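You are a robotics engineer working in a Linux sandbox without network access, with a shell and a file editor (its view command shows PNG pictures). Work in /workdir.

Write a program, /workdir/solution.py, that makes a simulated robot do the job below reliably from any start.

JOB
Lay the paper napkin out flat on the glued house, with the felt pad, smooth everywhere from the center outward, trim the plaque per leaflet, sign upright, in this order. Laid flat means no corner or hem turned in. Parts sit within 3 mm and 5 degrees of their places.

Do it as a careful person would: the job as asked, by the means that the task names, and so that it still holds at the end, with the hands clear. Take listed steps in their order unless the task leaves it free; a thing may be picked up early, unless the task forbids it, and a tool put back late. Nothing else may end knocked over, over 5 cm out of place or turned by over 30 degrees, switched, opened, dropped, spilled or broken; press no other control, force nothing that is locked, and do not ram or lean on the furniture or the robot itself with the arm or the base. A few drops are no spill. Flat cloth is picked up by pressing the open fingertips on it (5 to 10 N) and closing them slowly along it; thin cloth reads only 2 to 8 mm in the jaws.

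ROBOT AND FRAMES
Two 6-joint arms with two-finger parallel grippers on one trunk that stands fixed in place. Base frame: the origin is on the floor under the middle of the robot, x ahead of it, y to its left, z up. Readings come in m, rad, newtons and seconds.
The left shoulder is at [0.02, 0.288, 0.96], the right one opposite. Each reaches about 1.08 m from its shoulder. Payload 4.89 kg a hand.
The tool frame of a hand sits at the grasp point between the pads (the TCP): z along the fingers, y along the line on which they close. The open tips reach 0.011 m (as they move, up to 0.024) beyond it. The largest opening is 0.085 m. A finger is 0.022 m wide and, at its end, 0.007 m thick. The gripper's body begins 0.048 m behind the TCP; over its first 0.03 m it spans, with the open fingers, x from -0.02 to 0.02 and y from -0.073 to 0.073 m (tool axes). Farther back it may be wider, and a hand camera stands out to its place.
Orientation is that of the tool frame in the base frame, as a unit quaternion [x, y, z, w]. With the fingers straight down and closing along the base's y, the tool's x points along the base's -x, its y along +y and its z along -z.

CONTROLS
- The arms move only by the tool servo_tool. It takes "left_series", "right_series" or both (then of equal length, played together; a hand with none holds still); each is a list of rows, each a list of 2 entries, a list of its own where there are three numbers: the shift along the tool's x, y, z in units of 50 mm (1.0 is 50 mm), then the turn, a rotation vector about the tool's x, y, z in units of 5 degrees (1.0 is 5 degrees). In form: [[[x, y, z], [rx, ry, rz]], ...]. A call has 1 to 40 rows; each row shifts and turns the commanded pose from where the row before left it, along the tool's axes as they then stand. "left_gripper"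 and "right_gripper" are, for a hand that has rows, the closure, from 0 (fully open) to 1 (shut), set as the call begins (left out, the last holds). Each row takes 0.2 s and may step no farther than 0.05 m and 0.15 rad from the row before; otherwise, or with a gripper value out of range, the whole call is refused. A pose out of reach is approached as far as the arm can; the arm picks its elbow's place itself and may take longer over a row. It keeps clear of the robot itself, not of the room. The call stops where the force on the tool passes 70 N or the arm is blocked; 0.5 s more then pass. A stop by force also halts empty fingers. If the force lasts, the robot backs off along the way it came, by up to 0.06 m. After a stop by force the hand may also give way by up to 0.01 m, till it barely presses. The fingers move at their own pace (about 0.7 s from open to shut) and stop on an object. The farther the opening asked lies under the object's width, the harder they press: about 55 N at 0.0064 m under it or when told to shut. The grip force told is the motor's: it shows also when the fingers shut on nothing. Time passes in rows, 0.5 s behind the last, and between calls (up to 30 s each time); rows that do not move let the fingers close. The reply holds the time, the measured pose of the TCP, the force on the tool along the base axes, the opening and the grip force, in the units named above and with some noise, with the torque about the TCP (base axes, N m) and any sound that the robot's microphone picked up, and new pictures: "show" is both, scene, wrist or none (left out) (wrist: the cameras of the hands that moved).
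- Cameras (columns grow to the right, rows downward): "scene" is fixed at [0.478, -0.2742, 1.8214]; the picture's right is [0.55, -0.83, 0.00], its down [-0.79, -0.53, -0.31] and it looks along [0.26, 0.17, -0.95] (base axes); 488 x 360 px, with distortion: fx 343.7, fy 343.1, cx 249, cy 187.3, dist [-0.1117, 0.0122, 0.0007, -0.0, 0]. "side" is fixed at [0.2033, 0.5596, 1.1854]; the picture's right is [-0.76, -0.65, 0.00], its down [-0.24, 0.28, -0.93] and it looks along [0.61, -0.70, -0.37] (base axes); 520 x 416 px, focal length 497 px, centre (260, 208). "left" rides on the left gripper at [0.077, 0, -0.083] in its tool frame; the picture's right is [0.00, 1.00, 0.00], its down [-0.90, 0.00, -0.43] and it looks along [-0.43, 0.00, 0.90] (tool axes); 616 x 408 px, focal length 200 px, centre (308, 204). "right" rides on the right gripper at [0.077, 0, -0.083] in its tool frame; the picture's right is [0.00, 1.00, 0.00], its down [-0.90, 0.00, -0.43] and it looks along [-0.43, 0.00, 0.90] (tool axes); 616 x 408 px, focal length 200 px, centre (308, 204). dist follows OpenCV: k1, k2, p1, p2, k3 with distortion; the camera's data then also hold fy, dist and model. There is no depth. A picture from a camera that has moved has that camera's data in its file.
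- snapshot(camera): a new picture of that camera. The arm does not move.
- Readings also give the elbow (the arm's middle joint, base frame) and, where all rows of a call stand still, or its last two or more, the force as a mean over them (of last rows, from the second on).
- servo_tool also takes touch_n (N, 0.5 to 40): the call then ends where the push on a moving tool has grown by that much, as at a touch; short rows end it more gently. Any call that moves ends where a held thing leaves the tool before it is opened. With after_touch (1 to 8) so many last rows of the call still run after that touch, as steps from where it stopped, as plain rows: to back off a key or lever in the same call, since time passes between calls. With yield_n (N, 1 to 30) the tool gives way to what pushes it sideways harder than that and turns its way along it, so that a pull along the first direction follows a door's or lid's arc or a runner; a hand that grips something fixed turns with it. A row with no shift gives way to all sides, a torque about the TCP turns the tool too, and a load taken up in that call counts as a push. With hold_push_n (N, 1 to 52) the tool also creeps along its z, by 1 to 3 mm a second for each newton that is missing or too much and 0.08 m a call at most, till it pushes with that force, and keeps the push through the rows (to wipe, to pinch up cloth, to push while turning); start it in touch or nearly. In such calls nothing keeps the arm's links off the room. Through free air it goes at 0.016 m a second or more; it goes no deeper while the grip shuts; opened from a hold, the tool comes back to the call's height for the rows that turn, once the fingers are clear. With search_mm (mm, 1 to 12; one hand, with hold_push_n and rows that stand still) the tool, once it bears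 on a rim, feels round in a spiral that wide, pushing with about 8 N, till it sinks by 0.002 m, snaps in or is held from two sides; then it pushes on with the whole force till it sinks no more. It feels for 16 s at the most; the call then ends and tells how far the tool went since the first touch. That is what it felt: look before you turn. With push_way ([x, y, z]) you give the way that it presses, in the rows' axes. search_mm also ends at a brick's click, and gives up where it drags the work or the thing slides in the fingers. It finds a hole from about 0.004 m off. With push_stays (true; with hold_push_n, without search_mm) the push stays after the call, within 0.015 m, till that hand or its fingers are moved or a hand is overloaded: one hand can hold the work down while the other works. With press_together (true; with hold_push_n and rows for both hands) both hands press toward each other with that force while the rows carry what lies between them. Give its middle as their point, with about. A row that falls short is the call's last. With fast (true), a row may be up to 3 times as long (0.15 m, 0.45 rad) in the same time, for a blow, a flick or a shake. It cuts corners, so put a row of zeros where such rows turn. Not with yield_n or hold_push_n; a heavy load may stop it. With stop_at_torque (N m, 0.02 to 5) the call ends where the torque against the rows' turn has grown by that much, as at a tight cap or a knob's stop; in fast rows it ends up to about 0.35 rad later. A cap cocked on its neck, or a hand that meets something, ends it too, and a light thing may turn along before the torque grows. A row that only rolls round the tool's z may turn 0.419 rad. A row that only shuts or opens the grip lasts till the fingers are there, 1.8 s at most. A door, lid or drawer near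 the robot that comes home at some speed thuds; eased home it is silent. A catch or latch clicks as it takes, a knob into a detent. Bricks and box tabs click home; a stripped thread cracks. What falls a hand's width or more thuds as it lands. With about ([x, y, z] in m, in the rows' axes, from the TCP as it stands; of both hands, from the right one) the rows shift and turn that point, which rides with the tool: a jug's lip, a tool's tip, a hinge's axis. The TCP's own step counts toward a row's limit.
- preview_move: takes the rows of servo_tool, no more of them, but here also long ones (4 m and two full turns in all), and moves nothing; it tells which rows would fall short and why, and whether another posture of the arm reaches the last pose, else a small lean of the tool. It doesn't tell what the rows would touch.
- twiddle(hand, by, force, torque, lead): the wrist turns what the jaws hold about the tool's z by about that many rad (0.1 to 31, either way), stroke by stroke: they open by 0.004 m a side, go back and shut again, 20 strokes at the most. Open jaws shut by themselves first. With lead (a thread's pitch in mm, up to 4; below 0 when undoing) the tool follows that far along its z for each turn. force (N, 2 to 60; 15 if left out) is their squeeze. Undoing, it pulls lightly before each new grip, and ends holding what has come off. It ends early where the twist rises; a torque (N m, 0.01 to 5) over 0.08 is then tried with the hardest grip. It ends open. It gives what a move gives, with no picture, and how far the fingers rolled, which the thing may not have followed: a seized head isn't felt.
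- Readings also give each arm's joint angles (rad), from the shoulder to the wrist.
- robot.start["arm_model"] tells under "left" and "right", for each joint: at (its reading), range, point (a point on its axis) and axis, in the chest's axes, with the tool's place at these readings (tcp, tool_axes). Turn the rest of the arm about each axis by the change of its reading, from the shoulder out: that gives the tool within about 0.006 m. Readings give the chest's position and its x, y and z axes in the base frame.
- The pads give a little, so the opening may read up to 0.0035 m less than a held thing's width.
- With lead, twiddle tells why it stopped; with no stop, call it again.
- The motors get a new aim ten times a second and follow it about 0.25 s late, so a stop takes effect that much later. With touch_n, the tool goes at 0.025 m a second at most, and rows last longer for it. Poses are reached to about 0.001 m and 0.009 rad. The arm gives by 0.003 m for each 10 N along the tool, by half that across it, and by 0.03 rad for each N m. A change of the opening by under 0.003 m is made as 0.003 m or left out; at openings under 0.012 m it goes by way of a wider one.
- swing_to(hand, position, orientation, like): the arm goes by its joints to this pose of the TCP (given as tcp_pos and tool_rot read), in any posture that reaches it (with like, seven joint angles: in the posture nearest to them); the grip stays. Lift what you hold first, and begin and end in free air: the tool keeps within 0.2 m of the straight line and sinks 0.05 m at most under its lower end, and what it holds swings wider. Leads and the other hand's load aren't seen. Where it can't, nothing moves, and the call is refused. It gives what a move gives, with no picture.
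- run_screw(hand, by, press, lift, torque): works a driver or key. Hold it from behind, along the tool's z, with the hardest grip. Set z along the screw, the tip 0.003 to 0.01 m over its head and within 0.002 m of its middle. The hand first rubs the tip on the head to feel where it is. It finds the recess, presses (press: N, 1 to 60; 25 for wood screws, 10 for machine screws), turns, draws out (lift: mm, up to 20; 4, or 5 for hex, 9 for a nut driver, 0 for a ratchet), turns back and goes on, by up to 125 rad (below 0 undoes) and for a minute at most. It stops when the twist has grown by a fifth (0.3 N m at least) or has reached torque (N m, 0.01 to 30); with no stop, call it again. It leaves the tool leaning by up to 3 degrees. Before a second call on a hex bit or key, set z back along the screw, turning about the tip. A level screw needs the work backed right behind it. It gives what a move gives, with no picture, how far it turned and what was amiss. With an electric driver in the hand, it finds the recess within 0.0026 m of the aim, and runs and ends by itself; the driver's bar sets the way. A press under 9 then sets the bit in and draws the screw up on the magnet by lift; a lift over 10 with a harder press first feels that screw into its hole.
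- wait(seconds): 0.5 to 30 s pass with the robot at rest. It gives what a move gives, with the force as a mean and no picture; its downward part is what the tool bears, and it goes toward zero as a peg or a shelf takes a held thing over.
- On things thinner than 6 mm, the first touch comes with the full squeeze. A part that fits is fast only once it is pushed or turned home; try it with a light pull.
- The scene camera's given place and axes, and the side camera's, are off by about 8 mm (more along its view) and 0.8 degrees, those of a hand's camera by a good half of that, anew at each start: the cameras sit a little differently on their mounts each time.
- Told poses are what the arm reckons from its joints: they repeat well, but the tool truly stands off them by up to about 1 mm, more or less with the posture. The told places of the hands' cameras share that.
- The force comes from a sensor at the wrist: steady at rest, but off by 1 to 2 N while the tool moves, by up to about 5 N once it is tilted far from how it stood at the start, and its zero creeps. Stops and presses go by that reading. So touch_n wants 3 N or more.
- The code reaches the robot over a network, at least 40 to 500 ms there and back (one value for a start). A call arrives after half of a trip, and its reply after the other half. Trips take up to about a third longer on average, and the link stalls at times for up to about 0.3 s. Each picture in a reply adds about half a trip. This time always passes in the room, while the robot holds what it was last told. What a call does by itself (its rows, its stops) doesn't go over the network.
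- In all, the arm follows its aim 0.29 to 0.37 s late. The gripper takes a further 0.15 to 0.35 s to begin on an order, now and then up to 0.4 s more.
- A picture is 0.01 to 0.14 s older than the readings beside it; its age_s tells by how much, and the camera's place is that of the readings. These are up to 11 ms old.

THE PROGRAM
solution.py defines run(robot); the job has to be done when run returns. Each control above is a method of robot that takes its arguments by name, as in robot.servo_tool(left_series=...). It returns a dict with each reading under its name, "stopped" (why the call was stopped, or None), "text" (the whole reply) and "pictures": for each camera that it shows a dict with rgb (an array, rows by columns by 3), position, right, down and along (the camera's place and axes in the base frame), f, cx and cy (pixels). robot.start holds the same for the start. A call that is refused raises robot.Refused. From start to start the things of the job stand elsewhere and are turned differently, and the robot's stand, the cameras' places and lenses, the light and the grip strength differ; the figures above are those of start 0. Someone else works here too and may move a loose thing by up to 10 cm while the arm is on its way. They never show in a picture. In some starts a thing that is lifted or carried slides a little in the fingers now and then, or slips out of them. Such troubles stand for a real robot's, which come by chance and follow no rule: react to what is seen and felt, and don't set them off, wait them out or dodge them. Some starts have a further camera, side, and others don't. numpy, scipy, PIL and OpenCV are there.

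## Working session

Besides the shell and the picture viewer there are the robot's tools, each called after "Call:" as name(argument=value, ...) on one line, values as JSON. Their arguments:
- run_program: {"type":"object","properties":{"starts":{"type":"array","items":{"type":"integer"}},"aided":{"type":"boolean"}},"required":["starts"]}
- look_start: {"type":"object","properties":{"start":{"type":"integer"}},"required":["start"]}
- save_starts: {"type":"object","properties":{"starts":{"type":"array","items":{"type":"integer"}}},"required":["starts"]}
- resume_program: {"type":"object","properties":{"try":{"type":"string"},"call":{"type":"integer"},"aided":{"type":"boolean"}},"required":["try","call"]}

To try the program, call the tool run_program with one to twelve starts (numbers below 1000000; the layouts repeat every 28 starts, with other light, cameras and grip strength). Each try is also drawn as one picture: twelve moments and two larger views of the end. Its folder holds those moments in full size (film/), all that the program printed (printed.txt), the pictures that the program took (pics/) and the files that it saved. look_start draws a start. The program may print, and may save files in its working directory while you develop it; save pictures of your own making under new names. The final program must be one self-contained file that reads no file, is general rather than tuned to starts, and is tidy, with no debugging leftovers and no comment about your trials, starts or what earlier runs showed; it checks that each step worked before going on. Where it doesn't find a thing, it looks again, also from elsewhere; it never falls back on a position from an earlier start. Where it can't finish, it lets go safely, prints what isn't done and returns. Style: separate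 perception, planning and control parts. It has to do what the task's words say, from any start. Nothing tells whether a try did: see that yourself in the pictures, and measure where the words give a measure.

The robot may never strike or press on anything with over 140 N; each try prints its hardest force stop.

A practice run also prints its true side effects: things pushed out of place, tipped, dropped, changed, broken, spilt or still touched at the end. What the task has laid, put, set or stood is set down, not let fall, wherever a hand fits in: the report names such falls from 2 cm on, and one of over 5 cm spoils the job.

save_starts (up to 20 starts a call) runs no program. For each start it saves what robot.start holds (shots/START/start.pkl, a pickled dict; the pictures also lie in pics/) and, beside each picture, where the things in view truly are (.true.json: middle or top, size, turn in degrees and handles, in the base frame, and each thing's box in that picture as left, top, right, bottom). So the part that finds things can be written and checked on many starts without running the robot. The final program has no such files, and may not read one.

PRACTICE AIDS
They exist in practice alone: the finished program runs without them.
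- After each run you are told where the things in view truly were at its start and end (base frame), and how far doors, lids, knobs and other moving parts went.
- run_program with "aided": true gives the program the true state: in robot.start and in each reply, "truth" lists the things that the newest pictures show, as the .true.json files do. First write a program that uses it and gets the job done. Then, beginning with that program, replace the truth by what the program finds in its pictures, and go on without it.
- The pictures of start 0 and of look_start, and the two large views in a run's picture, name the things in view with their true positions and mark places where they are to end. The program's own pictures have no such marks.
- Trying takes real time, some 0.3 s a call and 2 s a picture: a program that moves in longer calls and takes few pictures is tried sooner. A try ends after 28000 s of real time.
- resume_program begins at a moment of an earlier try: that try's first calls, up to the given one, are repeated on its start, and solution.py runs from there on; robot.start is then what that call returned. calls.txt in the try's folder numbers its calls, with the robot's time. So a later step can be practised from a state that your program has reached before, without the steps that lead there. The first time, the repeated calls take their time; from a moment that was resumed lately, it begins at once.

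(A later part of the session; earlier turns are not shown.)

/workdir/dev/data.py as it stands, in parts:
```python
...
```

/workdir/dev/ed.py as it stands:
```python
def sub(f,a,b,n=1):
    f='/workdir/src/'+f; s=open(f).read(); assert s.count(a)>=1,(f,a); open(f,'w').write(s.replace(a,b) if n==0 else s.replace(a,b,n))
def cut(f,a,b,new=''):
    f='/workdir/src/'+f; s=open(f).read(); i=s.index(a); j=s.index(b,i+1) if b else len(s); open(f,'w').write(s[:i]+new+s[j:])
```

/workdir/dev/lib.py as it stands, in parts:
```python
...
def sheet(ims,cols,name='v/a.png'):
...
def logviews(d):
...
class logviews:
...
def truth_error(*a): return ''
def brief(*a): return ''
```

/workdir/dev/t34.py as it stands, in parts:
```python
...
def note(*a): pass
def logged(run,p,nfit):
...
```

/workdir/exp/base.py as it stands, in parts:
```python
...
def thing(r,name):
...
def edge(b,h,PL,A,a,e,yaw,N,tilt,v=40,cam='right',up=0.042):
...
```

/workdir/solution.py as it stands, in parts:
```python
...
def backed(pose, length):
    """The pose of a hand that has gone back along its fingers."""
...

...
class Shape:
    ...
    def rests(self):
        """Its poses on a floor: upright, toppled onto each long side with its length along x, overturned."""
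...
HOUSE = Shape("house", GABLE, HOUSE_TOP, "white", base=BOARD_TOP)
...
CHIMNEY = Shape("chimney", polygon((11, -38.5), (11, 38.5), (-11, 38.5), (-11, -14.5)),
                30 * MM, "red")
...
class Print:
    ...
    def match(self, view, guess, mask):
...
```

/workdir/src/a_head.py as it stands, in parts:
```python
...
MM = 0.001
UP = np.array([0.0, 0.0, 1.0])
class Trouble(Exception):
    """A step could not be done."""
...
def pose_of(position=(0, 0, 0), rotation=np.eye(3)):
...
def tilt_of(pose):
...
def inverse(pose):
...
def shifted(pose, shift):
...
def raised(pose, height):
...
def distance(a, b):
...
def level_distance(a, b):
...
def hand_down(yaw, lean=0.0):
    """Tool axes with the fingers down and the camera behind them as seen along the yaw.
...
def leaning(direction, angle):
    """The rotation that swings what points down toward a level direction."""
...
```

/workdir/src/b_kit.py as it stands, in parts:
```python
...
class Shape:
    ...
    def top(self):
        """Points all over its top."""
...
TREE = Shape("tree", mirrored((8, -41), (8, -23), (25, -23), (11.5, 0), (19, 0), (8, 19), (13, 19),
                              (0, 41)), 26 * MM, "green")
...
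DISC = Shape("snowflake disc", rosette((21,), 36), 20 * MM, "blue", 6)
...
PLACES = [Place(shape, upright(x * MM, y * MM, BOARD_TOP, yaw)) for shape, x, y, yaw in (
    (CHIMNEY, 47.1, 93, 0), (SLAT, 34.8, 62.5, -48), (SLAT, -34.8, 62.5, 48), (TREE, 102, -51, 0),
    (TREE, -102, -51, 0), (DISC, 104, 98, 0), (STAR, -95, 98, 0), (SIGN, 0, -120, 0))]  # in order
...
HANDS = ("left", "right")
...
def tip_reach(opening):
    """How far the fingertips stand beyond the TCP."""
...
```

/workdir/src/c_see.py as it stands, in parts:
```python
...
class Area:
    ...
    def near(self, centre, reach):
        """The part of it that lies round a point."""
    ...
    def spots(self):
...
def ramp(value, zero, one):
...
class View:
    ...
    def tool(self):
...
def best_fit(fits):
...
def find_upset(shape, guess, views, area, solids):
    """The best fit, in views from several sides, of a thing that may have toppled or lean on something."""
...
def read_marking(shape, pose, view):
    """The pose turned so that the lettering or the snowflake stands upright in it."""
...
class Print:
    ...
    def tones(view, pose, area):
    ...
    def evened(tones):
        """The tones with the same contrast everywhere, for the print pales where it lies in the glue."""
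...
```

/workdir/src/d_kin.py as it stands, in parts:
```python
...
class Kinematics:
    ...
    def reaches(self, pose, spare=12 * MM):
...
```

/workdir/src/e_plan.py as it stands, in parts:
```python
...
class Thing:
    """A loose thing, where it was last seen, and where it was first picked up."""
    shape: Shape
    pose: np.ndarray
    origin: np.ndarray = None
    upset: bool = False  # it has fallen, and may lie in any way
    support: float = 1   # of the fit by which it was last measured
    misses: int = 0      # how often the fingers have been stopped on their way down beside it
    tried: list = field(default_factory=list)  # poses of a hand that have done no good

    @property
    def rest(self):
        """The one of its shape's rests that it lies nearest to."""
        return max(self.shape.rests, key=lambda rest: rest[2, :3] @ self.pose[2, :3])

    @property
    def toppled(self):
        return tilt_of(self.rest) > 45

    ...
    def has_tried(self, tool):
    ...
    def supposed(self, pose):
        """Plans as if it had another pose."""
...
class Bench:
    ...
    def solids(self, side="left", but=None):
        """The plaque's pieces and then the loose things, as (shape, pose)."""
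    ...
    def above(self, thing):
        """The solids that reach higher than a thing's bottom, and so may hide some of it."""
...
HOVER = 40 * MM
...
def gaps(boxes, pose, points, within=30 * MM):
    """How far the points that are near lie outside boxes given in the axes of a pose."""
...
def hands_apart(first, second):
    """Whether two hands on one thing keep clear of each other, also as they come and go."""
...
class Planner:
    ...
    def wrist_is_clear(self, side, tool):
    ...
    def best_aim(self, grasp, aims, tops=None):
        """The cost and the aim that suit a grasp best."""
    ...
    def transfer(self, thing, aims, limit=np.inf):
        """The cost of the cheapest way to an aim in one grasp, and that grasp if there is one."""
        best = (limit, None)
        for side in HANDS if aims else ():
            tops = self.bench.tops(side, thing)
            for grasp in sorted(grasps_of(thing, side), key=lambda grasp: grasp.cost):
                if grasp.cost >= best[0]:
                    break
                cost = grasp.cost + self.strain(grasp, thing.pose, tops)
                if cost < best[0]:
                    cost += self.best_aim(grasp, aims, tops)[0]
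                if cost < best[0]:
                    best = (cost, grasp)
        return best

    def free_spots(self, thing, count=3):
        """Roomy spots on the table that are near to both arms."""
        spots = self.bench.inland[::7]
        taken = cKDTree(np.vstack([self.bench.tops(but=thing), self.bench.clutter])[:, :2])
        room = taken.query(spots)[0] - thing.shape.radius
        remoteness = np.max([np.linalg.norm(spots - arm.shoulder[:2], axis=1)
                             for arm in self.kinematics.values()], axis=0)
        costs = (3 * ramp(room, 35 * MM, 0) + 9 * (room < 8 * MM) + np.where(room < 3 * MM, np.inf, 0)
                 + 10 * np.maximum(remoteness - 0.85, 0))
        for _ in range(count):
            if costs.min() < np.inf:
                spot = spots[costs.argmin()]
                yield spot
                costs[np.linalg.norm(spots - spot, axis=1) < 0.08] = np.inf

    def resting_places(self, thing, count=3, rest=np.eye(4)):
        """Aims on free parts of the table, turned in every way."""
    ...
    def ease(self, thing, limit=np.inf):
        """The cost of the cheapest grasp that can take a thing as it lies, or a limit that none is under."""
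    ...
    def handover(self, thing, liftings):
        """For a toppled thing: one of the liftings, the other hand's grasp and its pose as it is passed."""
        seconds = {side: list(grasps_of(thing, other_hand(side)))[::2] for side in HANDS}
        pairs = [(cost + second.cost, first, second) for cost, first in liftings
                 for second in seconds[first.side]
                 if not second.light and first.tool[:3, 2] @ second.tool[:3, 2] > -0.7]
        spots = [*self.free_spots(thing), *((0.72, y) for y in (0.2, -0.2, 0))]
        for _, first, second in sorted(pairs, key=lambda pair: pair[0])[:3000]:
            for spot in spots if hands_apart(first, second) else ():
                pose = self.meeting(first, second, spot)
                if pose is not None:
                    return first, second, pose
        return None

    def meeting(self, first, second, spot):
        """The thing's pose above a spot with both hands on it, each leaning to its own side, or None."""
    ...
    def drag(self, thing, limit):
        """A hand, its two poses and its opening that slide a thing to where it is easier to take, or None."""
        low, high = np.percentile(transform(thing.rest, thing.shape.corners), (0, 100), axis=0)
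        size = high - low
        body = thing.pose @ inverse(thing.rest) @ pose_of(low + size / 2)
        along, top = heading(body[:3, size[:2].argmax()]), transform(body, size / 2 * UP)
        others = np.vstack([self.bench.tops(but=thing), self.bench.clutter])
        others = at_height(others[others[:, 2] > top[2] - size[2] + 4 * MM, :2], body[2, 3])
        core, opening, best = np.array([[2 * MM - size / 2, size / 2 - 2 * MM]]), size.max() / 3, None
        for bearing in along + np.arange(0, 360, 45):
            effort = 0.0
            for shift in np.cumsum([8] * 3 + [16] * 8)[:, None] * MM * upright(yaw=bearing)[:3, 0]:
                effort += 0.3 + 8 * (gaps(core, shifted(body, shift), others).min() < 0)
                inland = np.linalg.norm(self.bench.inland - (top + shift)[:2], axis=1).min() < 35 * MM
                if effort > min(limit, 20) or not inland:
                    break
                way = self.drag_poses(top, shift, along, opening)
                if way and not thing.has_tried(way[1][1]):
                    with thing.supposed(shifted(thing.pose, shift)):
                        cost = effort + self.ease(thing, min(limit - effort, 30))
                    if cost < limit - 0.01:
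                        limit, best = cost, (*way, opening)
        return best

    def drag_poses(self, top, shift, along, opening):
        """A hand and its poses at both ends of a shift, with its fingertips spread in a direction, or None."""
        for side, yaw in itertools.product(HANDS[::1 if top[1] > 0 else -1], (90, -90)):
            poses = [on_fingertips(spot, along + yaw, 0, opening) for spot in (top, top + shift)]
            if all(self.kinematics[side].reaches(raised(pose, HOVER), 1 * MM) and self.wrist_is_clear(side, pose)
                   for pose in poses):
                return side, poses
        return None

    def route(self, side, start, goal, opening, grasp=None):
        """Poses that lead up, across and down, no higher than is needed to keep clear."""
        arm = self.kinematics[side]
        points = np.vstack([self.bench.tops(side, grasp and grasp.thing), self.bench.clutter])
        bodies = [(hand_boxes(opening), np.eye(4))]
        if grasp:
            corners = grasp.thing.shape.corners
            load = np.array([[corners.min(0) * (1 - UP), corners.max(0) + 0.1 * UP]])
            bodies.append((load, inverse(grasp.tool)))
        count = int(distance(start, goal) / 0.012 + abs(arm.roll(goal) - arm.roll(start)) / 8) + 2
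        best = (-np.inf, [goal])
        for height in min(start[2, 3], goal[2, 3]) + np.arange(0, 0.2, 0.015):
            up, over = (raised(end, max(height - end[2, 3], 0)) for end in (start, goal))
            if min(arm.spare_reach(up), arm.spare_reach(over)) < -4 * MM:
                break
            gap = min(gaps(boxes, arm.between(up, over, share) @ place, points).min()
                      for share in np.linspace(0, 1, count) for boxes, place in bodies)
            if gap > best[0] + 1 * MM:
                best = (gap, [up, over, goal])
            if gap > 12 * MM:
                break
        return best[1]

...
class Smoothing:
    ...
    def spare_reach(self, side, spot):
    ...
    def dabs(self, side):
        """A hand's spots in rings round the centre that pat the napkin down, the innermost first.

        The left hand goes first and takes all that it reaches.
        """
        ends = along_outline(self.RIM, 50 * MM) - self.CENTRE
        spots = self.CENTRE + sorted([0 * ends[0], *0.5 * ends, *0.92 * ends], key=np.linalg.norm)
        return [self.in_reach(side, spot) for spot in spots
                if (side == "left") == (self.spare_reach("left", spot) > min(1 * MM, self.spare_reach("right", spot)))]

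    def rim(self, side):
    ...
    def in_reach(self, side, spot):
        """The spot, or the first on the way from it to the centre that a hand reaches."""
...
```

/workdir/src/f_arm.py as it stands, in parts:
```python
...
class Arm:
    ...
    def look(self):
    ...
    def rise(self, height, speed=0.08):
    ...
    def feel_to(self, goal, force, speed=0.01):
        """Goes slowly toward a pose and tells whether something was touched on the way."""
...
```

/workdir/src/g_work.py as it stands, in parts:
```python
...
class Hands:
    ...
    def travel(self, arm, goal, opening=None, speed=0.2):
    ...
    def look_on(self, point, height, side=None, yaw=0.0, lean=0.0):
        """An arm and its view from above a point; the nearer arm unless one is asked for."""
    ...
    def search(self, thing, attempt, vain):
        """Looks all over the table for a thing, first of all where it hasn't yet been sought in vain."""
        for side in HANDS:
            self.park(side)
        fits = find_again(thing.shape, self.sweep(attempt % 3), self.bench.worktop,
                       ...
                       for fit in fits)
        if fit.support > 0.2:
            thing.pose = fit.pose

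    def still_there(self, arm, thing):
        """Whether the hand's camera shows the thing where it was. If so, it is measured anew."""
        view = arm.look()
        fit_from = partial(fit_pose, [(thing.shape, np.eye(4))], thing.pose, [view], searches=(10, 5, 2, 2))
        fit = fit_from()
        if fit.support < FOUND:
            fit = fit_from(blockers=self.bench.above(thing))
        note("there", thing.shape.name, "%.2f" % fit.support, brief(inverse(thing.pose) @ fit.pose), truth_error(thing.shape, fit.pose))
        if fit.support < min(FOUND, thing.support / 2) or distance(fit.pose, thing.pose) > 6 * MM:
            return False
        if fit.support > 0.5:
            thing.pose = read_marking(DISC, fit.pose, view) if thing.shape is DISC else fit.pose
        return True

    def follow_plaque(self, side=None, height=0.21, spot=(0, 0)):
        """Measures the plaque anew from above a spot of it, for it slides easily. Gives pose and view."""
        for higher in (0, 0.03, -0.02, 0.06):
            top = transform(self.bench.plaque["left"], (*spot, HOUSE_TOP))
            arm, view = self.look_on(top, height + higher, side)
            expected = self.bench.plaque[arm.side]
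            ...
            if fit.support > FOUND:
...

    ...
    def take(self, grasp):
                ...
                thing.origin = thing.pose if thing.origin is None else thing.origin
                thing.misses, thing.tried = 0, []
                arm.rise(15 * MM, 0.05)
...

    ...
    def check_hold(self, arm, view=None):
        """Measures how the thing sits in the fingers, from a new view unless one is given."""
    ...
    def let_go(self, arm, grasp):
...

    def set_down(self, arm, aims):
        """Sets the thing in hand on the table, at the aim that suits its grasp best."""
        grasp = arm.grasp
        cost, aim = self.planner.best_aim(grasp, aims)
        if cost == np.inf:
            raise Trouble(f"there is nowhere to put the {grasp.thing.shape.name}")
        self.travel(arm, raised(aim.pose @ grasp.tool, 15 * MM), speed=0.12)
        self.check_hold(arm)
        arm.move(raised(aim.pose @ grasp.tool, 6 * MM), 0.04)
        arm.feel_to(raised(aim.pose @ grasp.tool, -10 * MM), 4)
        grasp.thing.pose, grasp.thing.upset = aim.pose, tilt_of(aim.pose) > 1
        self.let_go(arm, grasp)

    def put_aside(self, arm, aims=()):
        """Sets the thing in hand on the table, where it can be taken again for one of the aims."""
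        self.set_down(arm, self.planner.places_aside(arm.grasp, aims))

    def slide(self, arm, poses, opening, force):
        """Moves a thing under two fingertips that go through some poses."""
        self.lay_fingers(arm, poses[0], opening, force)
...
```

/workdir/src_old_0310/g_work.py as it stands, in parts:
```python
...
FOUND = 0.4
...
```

```bash
cd /workdir; python3 - <<'E'
exec(open('/workdir/dev/lib.py').read())
V=logviews('089_start149')
for p in (83,85,89,91,92,93,96,97,98,99,100,101):
    v=V[p-1]; print(p,v.side,(v.tool[:3,3]*1e3).round(),[(t['name'][:6],t['centre'],t['tilt']) for t in v.truth if t['name'] in('flat tree','star')],[t['centre'][:2] for t in v.truth if t['name']=='plaque'][:1])
sheet([V[p-1].rgb[...,::-1].astype(np.uint8) for p in (96,98,100,101)],2)
E
```

```text
83 right [ 925. -233.  796.] [('flat t', [0.744, 0.059, 0.771], 0), ('flat t', [0.947, 0.043, 0.771], 0), ('star', [0.931, -0.231, 0.75], 0)] [[0.841, 0.0]]
85 right [ 926. -233.  781.] [('flat t', [0.744, 0.059, 0.771], 0), ('flat t', [0.947, 0.043, 0.771], 0), ('star', [0.931, -0.229, 0.765], 0)] [[0.841, 0.0]]
89 right [ 956. -176.  872.] [('flat t', [0.744, 0.059, 0.771], 0), ('flat t', [0.947, 0.043, 0.771], 0), ('star', [0.931, -0.178, 0.75], 0)] [[0.841, 0.0]]
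91 right [ 924. -178.  767.] [('flat t', [0.744, 0.059, 0.771], 0), ('flat t', [0.947, 0.043, 0.771], 0), ('star', [0.931, -0.178, 0.75], 0)] [[0.841, 0.0]]
92 right [ 923. -178.  782.] [('flat t', [0.744, 0.059, 0.771], 0), ('flat t', [0.947, 0.043, 0.771], 0), ('star', [0.93, -0.177, 0.765], 0)] [[0.841, 0.0]]
93 right [ 955. -168.  872.] [('flat t', [0.744, 0.059, 0.771], 0), ('flat t', [0.947, 0.043, 0.771], 0), ('star', [0.921, -0.157, 0.763], 35)] [[0.841, 0.0]]
96 right [ 950. -155.  871.] [('flat t', [0.744, 0.059, 0.771], 0), ('flat t', [0.947, 0.043, 0.771], 0), ('star', [0.921, -0.157, 0.763], 35)] [[0.841, 0.0]]
97 right [ 920. -180.  799.] [('flat t', [0.744, 0.059, 0.771], 0), ('flat t', [0.947, 0.043, 0.771], 0), ('star', [0.921, -0.157, 0.763], 35)] [[0.841, 0.0]]
98 right [ 922. -163.  776.] [('flat t', [0.744, 0.059, 0.771], 0), ('flat t', [0.947, 0.043, 0.771], 0), ('star', [0.921, -0.157, 0.763], 35)] [[0.841, 0.0]]
99 right [ 921. -163.  791.] [('flat t', [0.744, 0.059, 0.771], 0), ('flat t', [0.967, 0.038, 0.774], 14), ('star', [0.922, -0.156, 0.778], 36)] [[0.841, 0.0]]
100 right [ 926. -103.  826.] [('flat t', [0.744, 0.059, 0.771], 0), ('flat t', [0.967, 0.038, 0.774], 14), ('star', [0.925, -0.104, 0.811], 1)] [[0.841, 0.0]]
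101 right [910. -63. 930.] [('flat t', [0.742, 0.063, 0.771], 0), ('flat t', [0.966, 0.044, 0.774], 14), ('star', [0.927, -0.103, 0.768], 0)] [[0.839, 0.005]]
```

View /workdir/v/a.png

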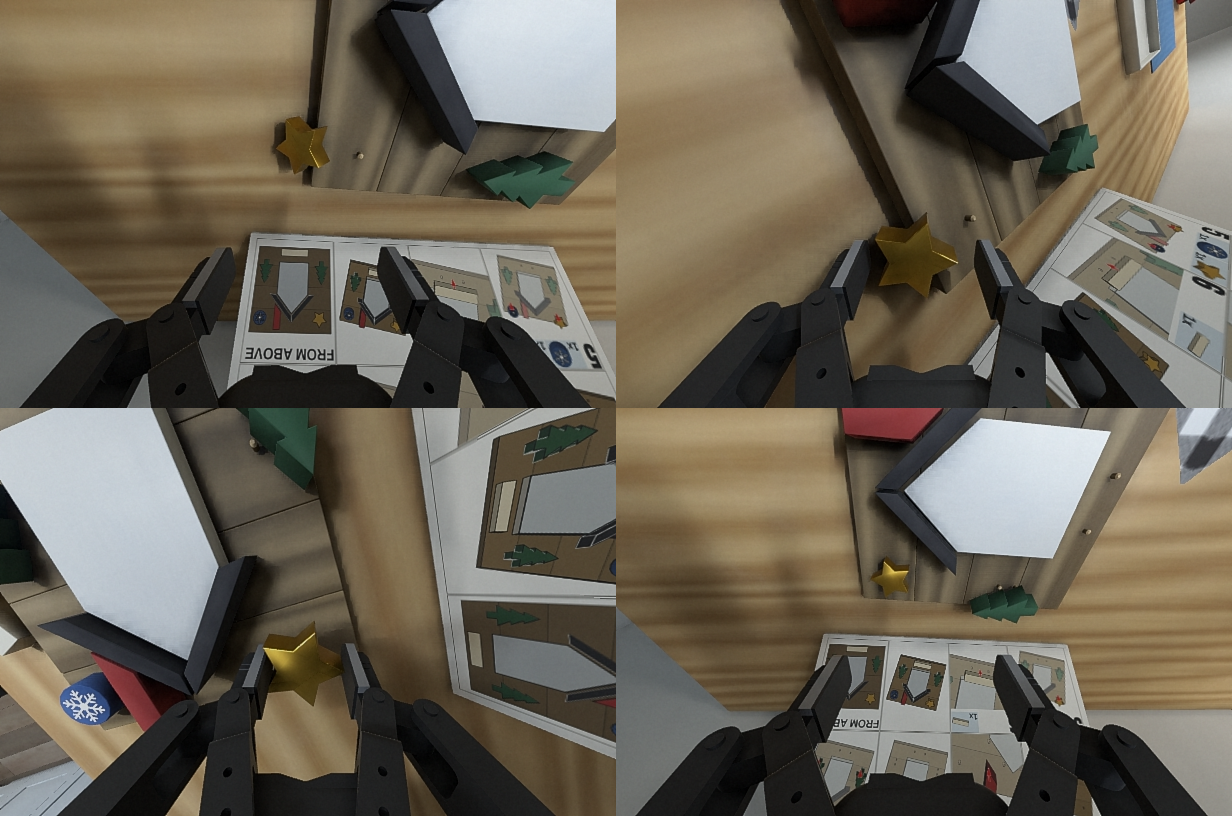

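```bash
cd /workdir; python3 - <<'E'
exec(open('dev/ed.py').read())
cut('e_plan.py','    def drag_poses(','    def route(','''    def drag_poses(self, top, shift, along, opening):
        """A hand and its poses at both ends of a shift, its fingertips spread in a direction, or None."""
        for lean, side, yaw in itertools.product((0, 12, 24), HANDS[::1 if top[1] > 0 else -1], (90, -90)):
            arm = self.kinematics[side]
            axes = leaning(top - arm.shoulder, lean) @ hand_down(along + yaw)
            tips = tip_reach(opening) * axes[:, 2] - abs(axes[2, :2]) @ (11 * MM, opening / 2) * UP
            poses = [pose_of(spot - tips, axes) for spot in (top, top + shift)]
            if all(arm.reaches(raised(pose, HOVER), 1 * MM) and self.wrist_is_clear(side, pose)
                   for pose in poses):
                return side, poses
        return None

''')
sub('e_plan.py','''                 + 10 * np.maximum(remoteness - 0.85, 0))''','''                 + 10 * np.maximum(remoteness - 0.85, 0)
                 + ramp(spots[:, 0] - self.bench.worktop.low[0], 0.14, 0.06))''')
sub('e_plan.py','"""Roomy spots on the table that are near to both arms."""','"""Roomy spots on the table that are near to both arms, but not to its front edge."""')
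sub('e_plan.py','''        for _, first, second in sorted(pairs, key=lambda pair: pair[0])[:3000]:
            for spot in spots if hands_apart(first, second) else ():
                pose = self.meeting(first, second, spot)
                if pose is not None:
                    return first, second, pose
''','''        places = self.resting_places(thing, 12)
        for _, first, second in sorted(pairs, key=lambda pair: pair[0])[:3000]:
            for spot in spots if hands_apart(first, second) else ():
                pose = self.meeting(first, second, spot)
                if pose is not None and self.best_aim(second, places)[0] < np.inf:
                    return first, second, pose
''')
sub('e_plan.py','''    tried: list = field(default_factory=list)  # poses of a hand that have done no good
''','''    tried: list = field(default_factory=list)    # poses of a hand that have done no good
    doubted: list = field(default_factory=list)  # poses in which it failed to show from close by
''')
cut('g_work.py','    def still_there(','    def follow_plaque(','''    def still_there(self, arm, thing):
        """Whether the hand's camera shows the thing where it was. If it does so well, it is measured anew.

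        Where views from above have twice borne out what this one doubts, they are believed.
        """
        view = arm.look()
        fit_from = partial(fit_pose, [(thing.shape, np.eye(4))], thing.pose, [view], searches=(10, 5, 2, 2))
        fit = fit_from()
        if fit.support < FOUND:
            fit = fit_from(blockers=self.bench.above(thing))
        note("there", thing.shape.name, "%.2f" % fit.support, brief(inverse(thing.pose) @ fit.pose), truth_error(thing.shape, fit.pose))
        if fit.support < min(FOUND, thing.support / 2) or distance(fit.pose, thing.pose) > 6 * MM:
            thing.doubted.append(thing.pose)
            return sum(level_distance(pose, thing.pose) < 20 * MM for pose in thing.doubted) > 2
        if fit.support > max(0.5, 0.65 * thing.support):
            thing.pose = read_marking(DISC, fit.pose, view) if thing.shape is DISC else fit.pose
        return True

''')
sub('g_work.py','thing.misses, thing.tried = 0, []','thing.misses, thing.tried, thing.doubted = 0, [], []')
cut('g_work.py','    def set_down(','    def put_aside(','''    def set_down(self, arm, aims):
        """Sets the thing in hand on the table, at the aim that suits its grasp best and proves free."""
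        grasp = arm.grasp
        while True:
            cost, aim = self.planner.best_aim(grasp, aims)
            if cost == np.inf:
                raise Trouble(f"there is nowhere to put the {grasp.thing.shape.name}")
            self.travel(arm, raised(aim.pose @ grasp.tool, HOVER), speed=0.12)
            self.check_hold(arm)
            arm.feel_to(raised(aim.pose @ grasp.tool, 6 * MM), 6, 0.025)
            if distance(arm.pose, aim.pose @ grasp.tool) < 16 * MM:
                break
            arm.rise(HOVER)
            aims = [other for other in aims if distance(other.pose, aim.pose) > 30 * MM]
        arm.feel_to(raised(aim.pose @ grasp.tool, -10 * MM), 4)
        grasp.thing.pose, grasp.thing.upset = aim.pose, tilt_of(aim.pose) > 1
        self.let_go(arm, grasp)

''')
E
cat > dev/t40.py <<'E'
exec(open('dev/t34.py').read().rsplit("if __name__",1)[0])
run='089_start149'
B,pl,V=logged(run,108,7)
p=PLACES[3] if (B.plaque['left']@PLACES[3].pose)[0,3]>.9 else PLACES[4]
B.fitted.remove(p); th=Thing(TREE,B.plaque['left']@p.pose,upset=True); B.loose.append(th)
f=find_upset(TREE,th.pose,V[105:108],B.worktop.near(th.pose[:3,3],.1),B.solids(but=th)); th.pose=f.pose; print(f.support,th.pose[:3,3],tilt_of(th.pose),pl.ease(th))
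t=time.time(); d=pl.drag(th,np.inf); print(d and (d[0],(d[1][1]-d[1][0])[:3,3]*1e3,180-tilt_of(d[1][0])),time.time()-t)
E
python3 dev/t40.py
```

```text
0.7802072643486245 [0.9613 0.0442 0.761 ] 14.632200593628493 inf
('left', array([ 0.5578, -7.9805,  0.    ]), np.float64(24.0)) 1.3044824600219727
```

```bash
cd /workdir; python3 - <<'E'
exec(open('dev/ed.py').read())
sub('e_plan.py','''                    with thing.supposed(shifted(thing.pose, shift)):
                        cost = effort + self.ease(thing, min(limit - effort, 30))
''','''                    no_grasp = 30 + 100 * max(level_distance(way[1][1], self.kinematics[way[0]].base) - 0.85, 0)
                    with thing.supposed(shifted(thing.pose, shift)):
                        cost = effort + self.ease(thing, min(limit - effort, no_grasp))
''')
cut('e_plan.py','                way = self.drag_poses(top, shift, along, opening)','        return best\n\n    def drag_poses','''                side, poses = self.drag_poses(top, shift, along, opening)
                if side and not thing.has_tried(poses[1]):
                    remoteness = np.linalg.norm(top + shift - self.kinematics[side].shoulder)
                    no_grasp = 30 + 100 * max(remoteness - 0.9, 0)
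                    with thing.supposed(shifted(thing.pose, shift)):
                        cost = effort + self.ease(thing, min(limit - effort, no_grasp))
                    if cost < limit - 0.01:
                        limit, best = cost, (side, poses, opening)
''')
sub('e_plan.py','''                return side, poses
        return None

    def route''','''                return side, poses
        return None, None

    def route''')
sub('e_plan.py','''"""A hand and its poses at both ends of a shift, its fingertips spread in a direction, or None."""''','''"""A hand, if any, and its poses at both ends of a shift with its fingertips spread in a direction."""''')
E
python3 dev/t40.py; time python3 dev/t25.py 2>&1 | tail -31 | cut -c1-170
```

```text
0.7802072643486245 [0.9613 0.0442 0.761 ] 14.632200593628493 inf
('left', array([-6.0375,  5.2487,  0.    ]), np.float64(24.0)) 1.245319128036499
0 chR+0/0 roR+0/1 roR+0/0 trR+0(-37)/0 trR+0(-37)/0 snR+0/0 stR-16(3)/1 siR+0/1
1 chR+8/1 roR+0/1 roR-24/2 trR+0(-37)/0 trR+0(-37)/0 snR-24/2 stL-8(3)/0 siR+0/1
2 chvL+0/0 roL-8/2 roR+0/0 trR-16(9)/5^2 trR-16(-41)/2 snL-8/0 stR+0(3)/0 siR+0/1
3 chR+0/0 roR+0/1 roR-8/1 trR+0(-37)/0 trR+0(-37)/0 snL-16/1 stR-16(3)/1 siR+0/1
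4 chR-8/1 roR+0/1 roR-16/1 trR+0(-37)/0 trR+0(-37)/0 snR-16/1 stR-24(3)/2 siR+0/1
5 chR+0/0 roR+0/1 roL+0/0 trR+0(-37)/0 trR+0(-37)/0 snL-16/1 stR-16(3)/1 siL+0/1
6 chR+8/1 roR+0/1 roR-16/1 trR+0(-37)/0 trR+0(-37)/0 snL-16/1 stR+24(3)/3 siR+0/1
7 chR+0/0 roR+0/1 roR+0/0 trR+0(-37)/0 trR+0(-37)/0 snL-8/0 stR+0(3)/0 siR+0/1
8 chR+8/1 roR+0/1 rovL+0/0 trR+0(-37)/0 trR+0(-37)/0 snL-16/1^2 stL-8(3)/0 siL+0/1
9 chR+0/0 roR+0/1 roR+0/0 trR+0(-37)/0 trvL-16(9)/5 snL+0/0 stR-8(3)/0 siL+0/1
10 chR+8/2 roR+0/1 roR+0/0 trvL+0(-37)/0 trR+0(-37)/1 snL+0/0 stR+0(3)/0 siR-32/4
11 chR+0/0 roR+0/1 roR+0/0 trR+0(-37)/0 trR+0(-37)/0 snR-8/0 stR-16(3)/1 siR+0/1
12 chR+8/1 roR+0/1 roR-16/1 trR+0(-37)/0 trR+0(-37)/0 snL-24/2 stL+0(3)/0 siR+0/1
13 chR-8/1 roR+0/1 roL+0/0 trR+0(-37)/0 trR+0(-37)/0 snR+0/0 stR-16(3)/1 siR+0/1
14 chR+8/1 roR+0/1 roR-16/1 trR+0(-37)/0 trR-16(-41)/2^2 snvR+0/0 stR-24(3)/2 siR+0/1
15 chR+8/1 roR+0/1 roR-16/1 trR+0(-37)/0 trR+0(-37)/0 snR-16/2 stR-24(3)/2 siR+0/1
16 chR-8/1 roL+0/1 roR-16/1 trR+0(-37)/0 trR+0(-37)/0 snR-16/1 stL-16(3)/1 siL+0/1
17 chR+0/0 roR+0/1 roR+0/0 trR+0(-37)/0 trR+0(-37)/0 snR-16/1 stR-8(3)/0 siR+0/1
18 chR+0/0 roR+0/1 roR-8/1 trR+0(-37)/0 trR+0(-37)/0 snL-16/1 stR-16(3)/1 siL+0/1
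19 chR+8/1^1 roR+0/1 roR-24/2 trR+0(-37)/0 trR+0(-37)/0 snR-24/2 stL+0(3)/0 siR+0/1
20 chR+8/1^1 roR+0/1 roR-24/3^1 trR+0(-37)/0 trR+0(-37)/0 snR-24/2 stR-24(3)/2^1 siR+0/1
21 chR+0/0 roL+0/2 roL+0/0 trvL+0(-37)/0 trR+0(-37)/0 snL+0/0 stR+0(3)/0 siR-24/3
22 chR+0/0 roR+0/1 roR+8/1 trR+0(-37)/0 trR+0(-37)/0 snL-16/1 stR-16(3)/1 siR+0/1
23 chR+8/1 roR+0/1 roR-8/1 trR+0(-37)/0 trR+0(-37)/0 snL-24/2 stR+16(3)/2^1 siR+0/1
24 chR+0/0 roR+0/1 roL+0/0 trR+0(-37)/0 trR+0(-37)/0 snL-24/2 stR-16(3)/1 siR+0/1
25 chR+8/1 roR+0/1 roL+8/1 trR+0(-37)/0 trR+0(-37)/0 snR-8/1 stR-24(3)/2 siR+0/1
26 chR+8/1 roR+0/1 roL+8/1 trR+0(-37)/0 trR+0(-37)/0 snR+16/2 stR-24(3)/2 siR+0/1
27 chR+8/1 roR+0/1 roR+16/2 trR+0(-37)/0 trR+0(-37)/0 snL-24/2 stL+0(3)/0 siR+0/1
[('chimney', -1, '++++++++++'), ('roof slat', -1, '++++++++++'), ('tree', 1, '++++++++++'), ('tree', -1, '++++++++++'), ('snowflake disc', -1, '++++++++++'), ('star', -1,
real	1m49.524s
user	3m24.353s
sys	0m0.727s
```

```bash
cd /workdir; cat > dev/final.sh <<'E'
#!/bin/bash
# final.sh : the self-contained build without the notes
cd /workdir && python3 - <<'P' && python3 -c "import solution" && ! grep -nE 'note\(|truth|peek|brief\(' solution.py && echo final built: $(wc -l < solution.py) lines
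import glob,re
parts=[''.join(l for l in open(f) if not re.match(r'\s*note\(',l)).strip('\n') for f in sorted(glob.glob('src/[a-y]_*.py'))]
open('solution.py','w').write('\n\n\n'.join(parts)+'\n')
P
E
dev/final.sh; awk 'length>110{print FILENAME":"FNR": "length}' solution.py | wc -l; awk 'length>110{print FNR": "$0}' solution.py; python3 -m pyflakes solution.py 2>&1 | head; python3 - <<'E'
import re,ast
s=open('/workdir/solution.py').read(); t=ast.parse(s)
names=[n.name for n in ast.walk(t) if isinstance(n,(ast.FunctionDef,ast.ClassDef))]+[x.id for n in t.body if isinstance(n,ast.Assign) for x in n.targets if isinstance(x,ast.Name)]
print([n for n in names if len(re.findall(r'\b'+n+r'\b',s))<2])
E
```

```text
final built: 2507 lines
10
704:     rests = shape.rests if shape is CHIMNEY else shape.rests[:-1]  # the others keep their outline when overturned
819:     before = [(HOUSE, plaque), *((other.shape, plaque @ other.pose) for other in fitted if other is not place)]
849:         scores = cv2.matchTemplate(self.evened(self.tones(view, guess, self.SEARCH)), self.evened(self.pattern),
1197:     return all(gaps(boxes, inverse(backed(first.tool, a)) @ backed(second.tool, b), skin, 6 * MM).min() > 5 * MM
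1415:         """The pose of a hand, turned about as it is, whose shut fingertips stand on a part between its pegs."""
1484:             room = np.minimum(others.query(points, distance_upper_bound=0.02)[0], 0.06 - inland.query(points)[0])
1562:                 if (side == "left") == (self.spare_reach("left", spot) > min(1 * MM, self.spare_reach("right", spot)))]
1873:         views = [self.look_on(middle, 0.19, None, yaw, lean)[1] for yaw, lean in ((-70, 20), (70, 20), (0, 0))]
1891:         fit = best_fit(replace(fit, support=fit.support * 0.7 ** sum(level_distance(fit.pose, pose) < 0.05 for pose in vain))
2434:             plaque, view = self.hands.follow_plaque(side, (0.22, 0.18)[doubts[place]], 0.6 * place.pose[:2, 3])
python3.13: No module named pyflakes
[]
```

```bash
cd /workdir; python3 - <<'E'
exec(open('dev/ed.py').read())
sub('c_see.py','''    rests = shape.rests if shape is CHIMNEY else shape.rests[:-1]  # the others keep their outline when overturned
''','''    rests = shape.rests if shape is CHIMNEY else shape.rests[:-1]  # only its outline has two hands
'''.replace('only its outline has two hands','the others look the same overturned'))
sub('c_see.py','''    before = [(HOUSE, plaque), *((other.shape, plaque @ other.pose) for other in fitted if other is not place)]
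''','''    before = [(HOUSE, plaque)] + [(other.shape, plaque @ other.pose) for other in fitted if other != place]
''')
sub('c_see.py','''        scores = cv2.matchTemplate(self.evened(self.tones(view, guess, self.SEARCH)), self.evened(self.pattern),
                                   cv2.TM_CCOEFF_NORMED, mask=np.float32(mask))
''','''        seen, known = self.evened(self.tones(view, guess, self.SEARCH)), self.evened(self.pattern)
        scores = cv2.matchTemplate(seen, known, cv2.TM_CCOEFF_NORMED, mask=np.float32(mask))
''')
sub('e_plan.py','''    return all(gaps(boxes, inverse(backed(first.tool, a)) @ backed(second.tool, b), skin, 6 * MM).min() > 5 * MM
               for a, b in ((0, 0), (0, 20 * MM), (20 * MM, 0), (0, 45 * MM), (45 * MM, 0)))
''','''    poses = (inverse(backed(first.tool, a * MM)) @ backed(second.tool, b * MM)
             for a, b in ((0, 0), (0, 20), (20, 0), (0, 45), (45, 0)))
    return all(gaps(boxes, pose, skin, 6 * MM).min() > 5 * MM for pose in poses)
''')
sub('e_plan.py','''"""The pose of a hand, turned about as it is, whose shut fingertips stand on a part between its pegs."""''','''"""The pose of a hand, turned about as it is, with its shut fingertips amid a part's pegs."""''')
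sub('e_plan.py','''            room = np.minimum(others.query(points, distance_upper_bound=0.02)[0], 0.06 - inland.query(points)[0])
            return 0.02 * (ramp(room, 11 * MM, 0) ** 2).sum()
''','''            room = others.query(points, distance_upper_bound=0.02)[0]
            return 0.02 * (ramp(np.minimum(room, 0.06 - inland.query(points)[0]), 11 * MM, 0) ** 2).sum()
''')
sub('e_plan.py','''        return [self.in_reach(side, spot) for spot in spots
                if (side == "left") == (self.spare_reach("left", spot) > min(1 * MM, self.spare_reach("right", spot)))]
''','''
        def patter(spot):
            left, right = (self.spare_reach(hand, spot) for hand in HANDS)
            return "left" if left > min(1 * MM, right) else "right"
        return [self.in_reach(side, spot) for spot in spots if patter(spot) == side]
''')
sub('g_work.py','''        views = [self.look_on(middle, 0.19, None, yaw, lean)[1] for yaw, lean in ((-70, 20), (70, 20), (0, 0))]
''','''        views = [self.look_on(middle, 0.19, None, yaw, lean)[1]
                 for yaw, lean in ((-70, 20), (70, 20), (0, 0))]
''')
cut('g_work.py','''        fit = best_fit(replace(fit, support=fit.support * 0.7 ** sum(''','''        if fit.support > 0.2:''','''        for fit in fits:
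            fit.support *= 0.7 ** sum(level_distance(fit.pose, pose) < 0.05 for pose in vain)
        fit = best_fit(fits)
''')
sub('i_trim.py','''            plaque, view = self.hands.follow_plaque(side, (0.22, 0.18)[doubts[place]], 0.6 * place.pose[:2, 3])
''','''            height = (0.22, 0.18)[doubts[place]]
            plaque, view = self.hands.follow_plaque(side, height, 0.6 * place.pose[:2, 3])
''')
E
dev/final.sh; awk 'length>110{print FNR": "$0}' solution.py; cp -r src src_old_1700
```

```text
final built: 2514 lines
```

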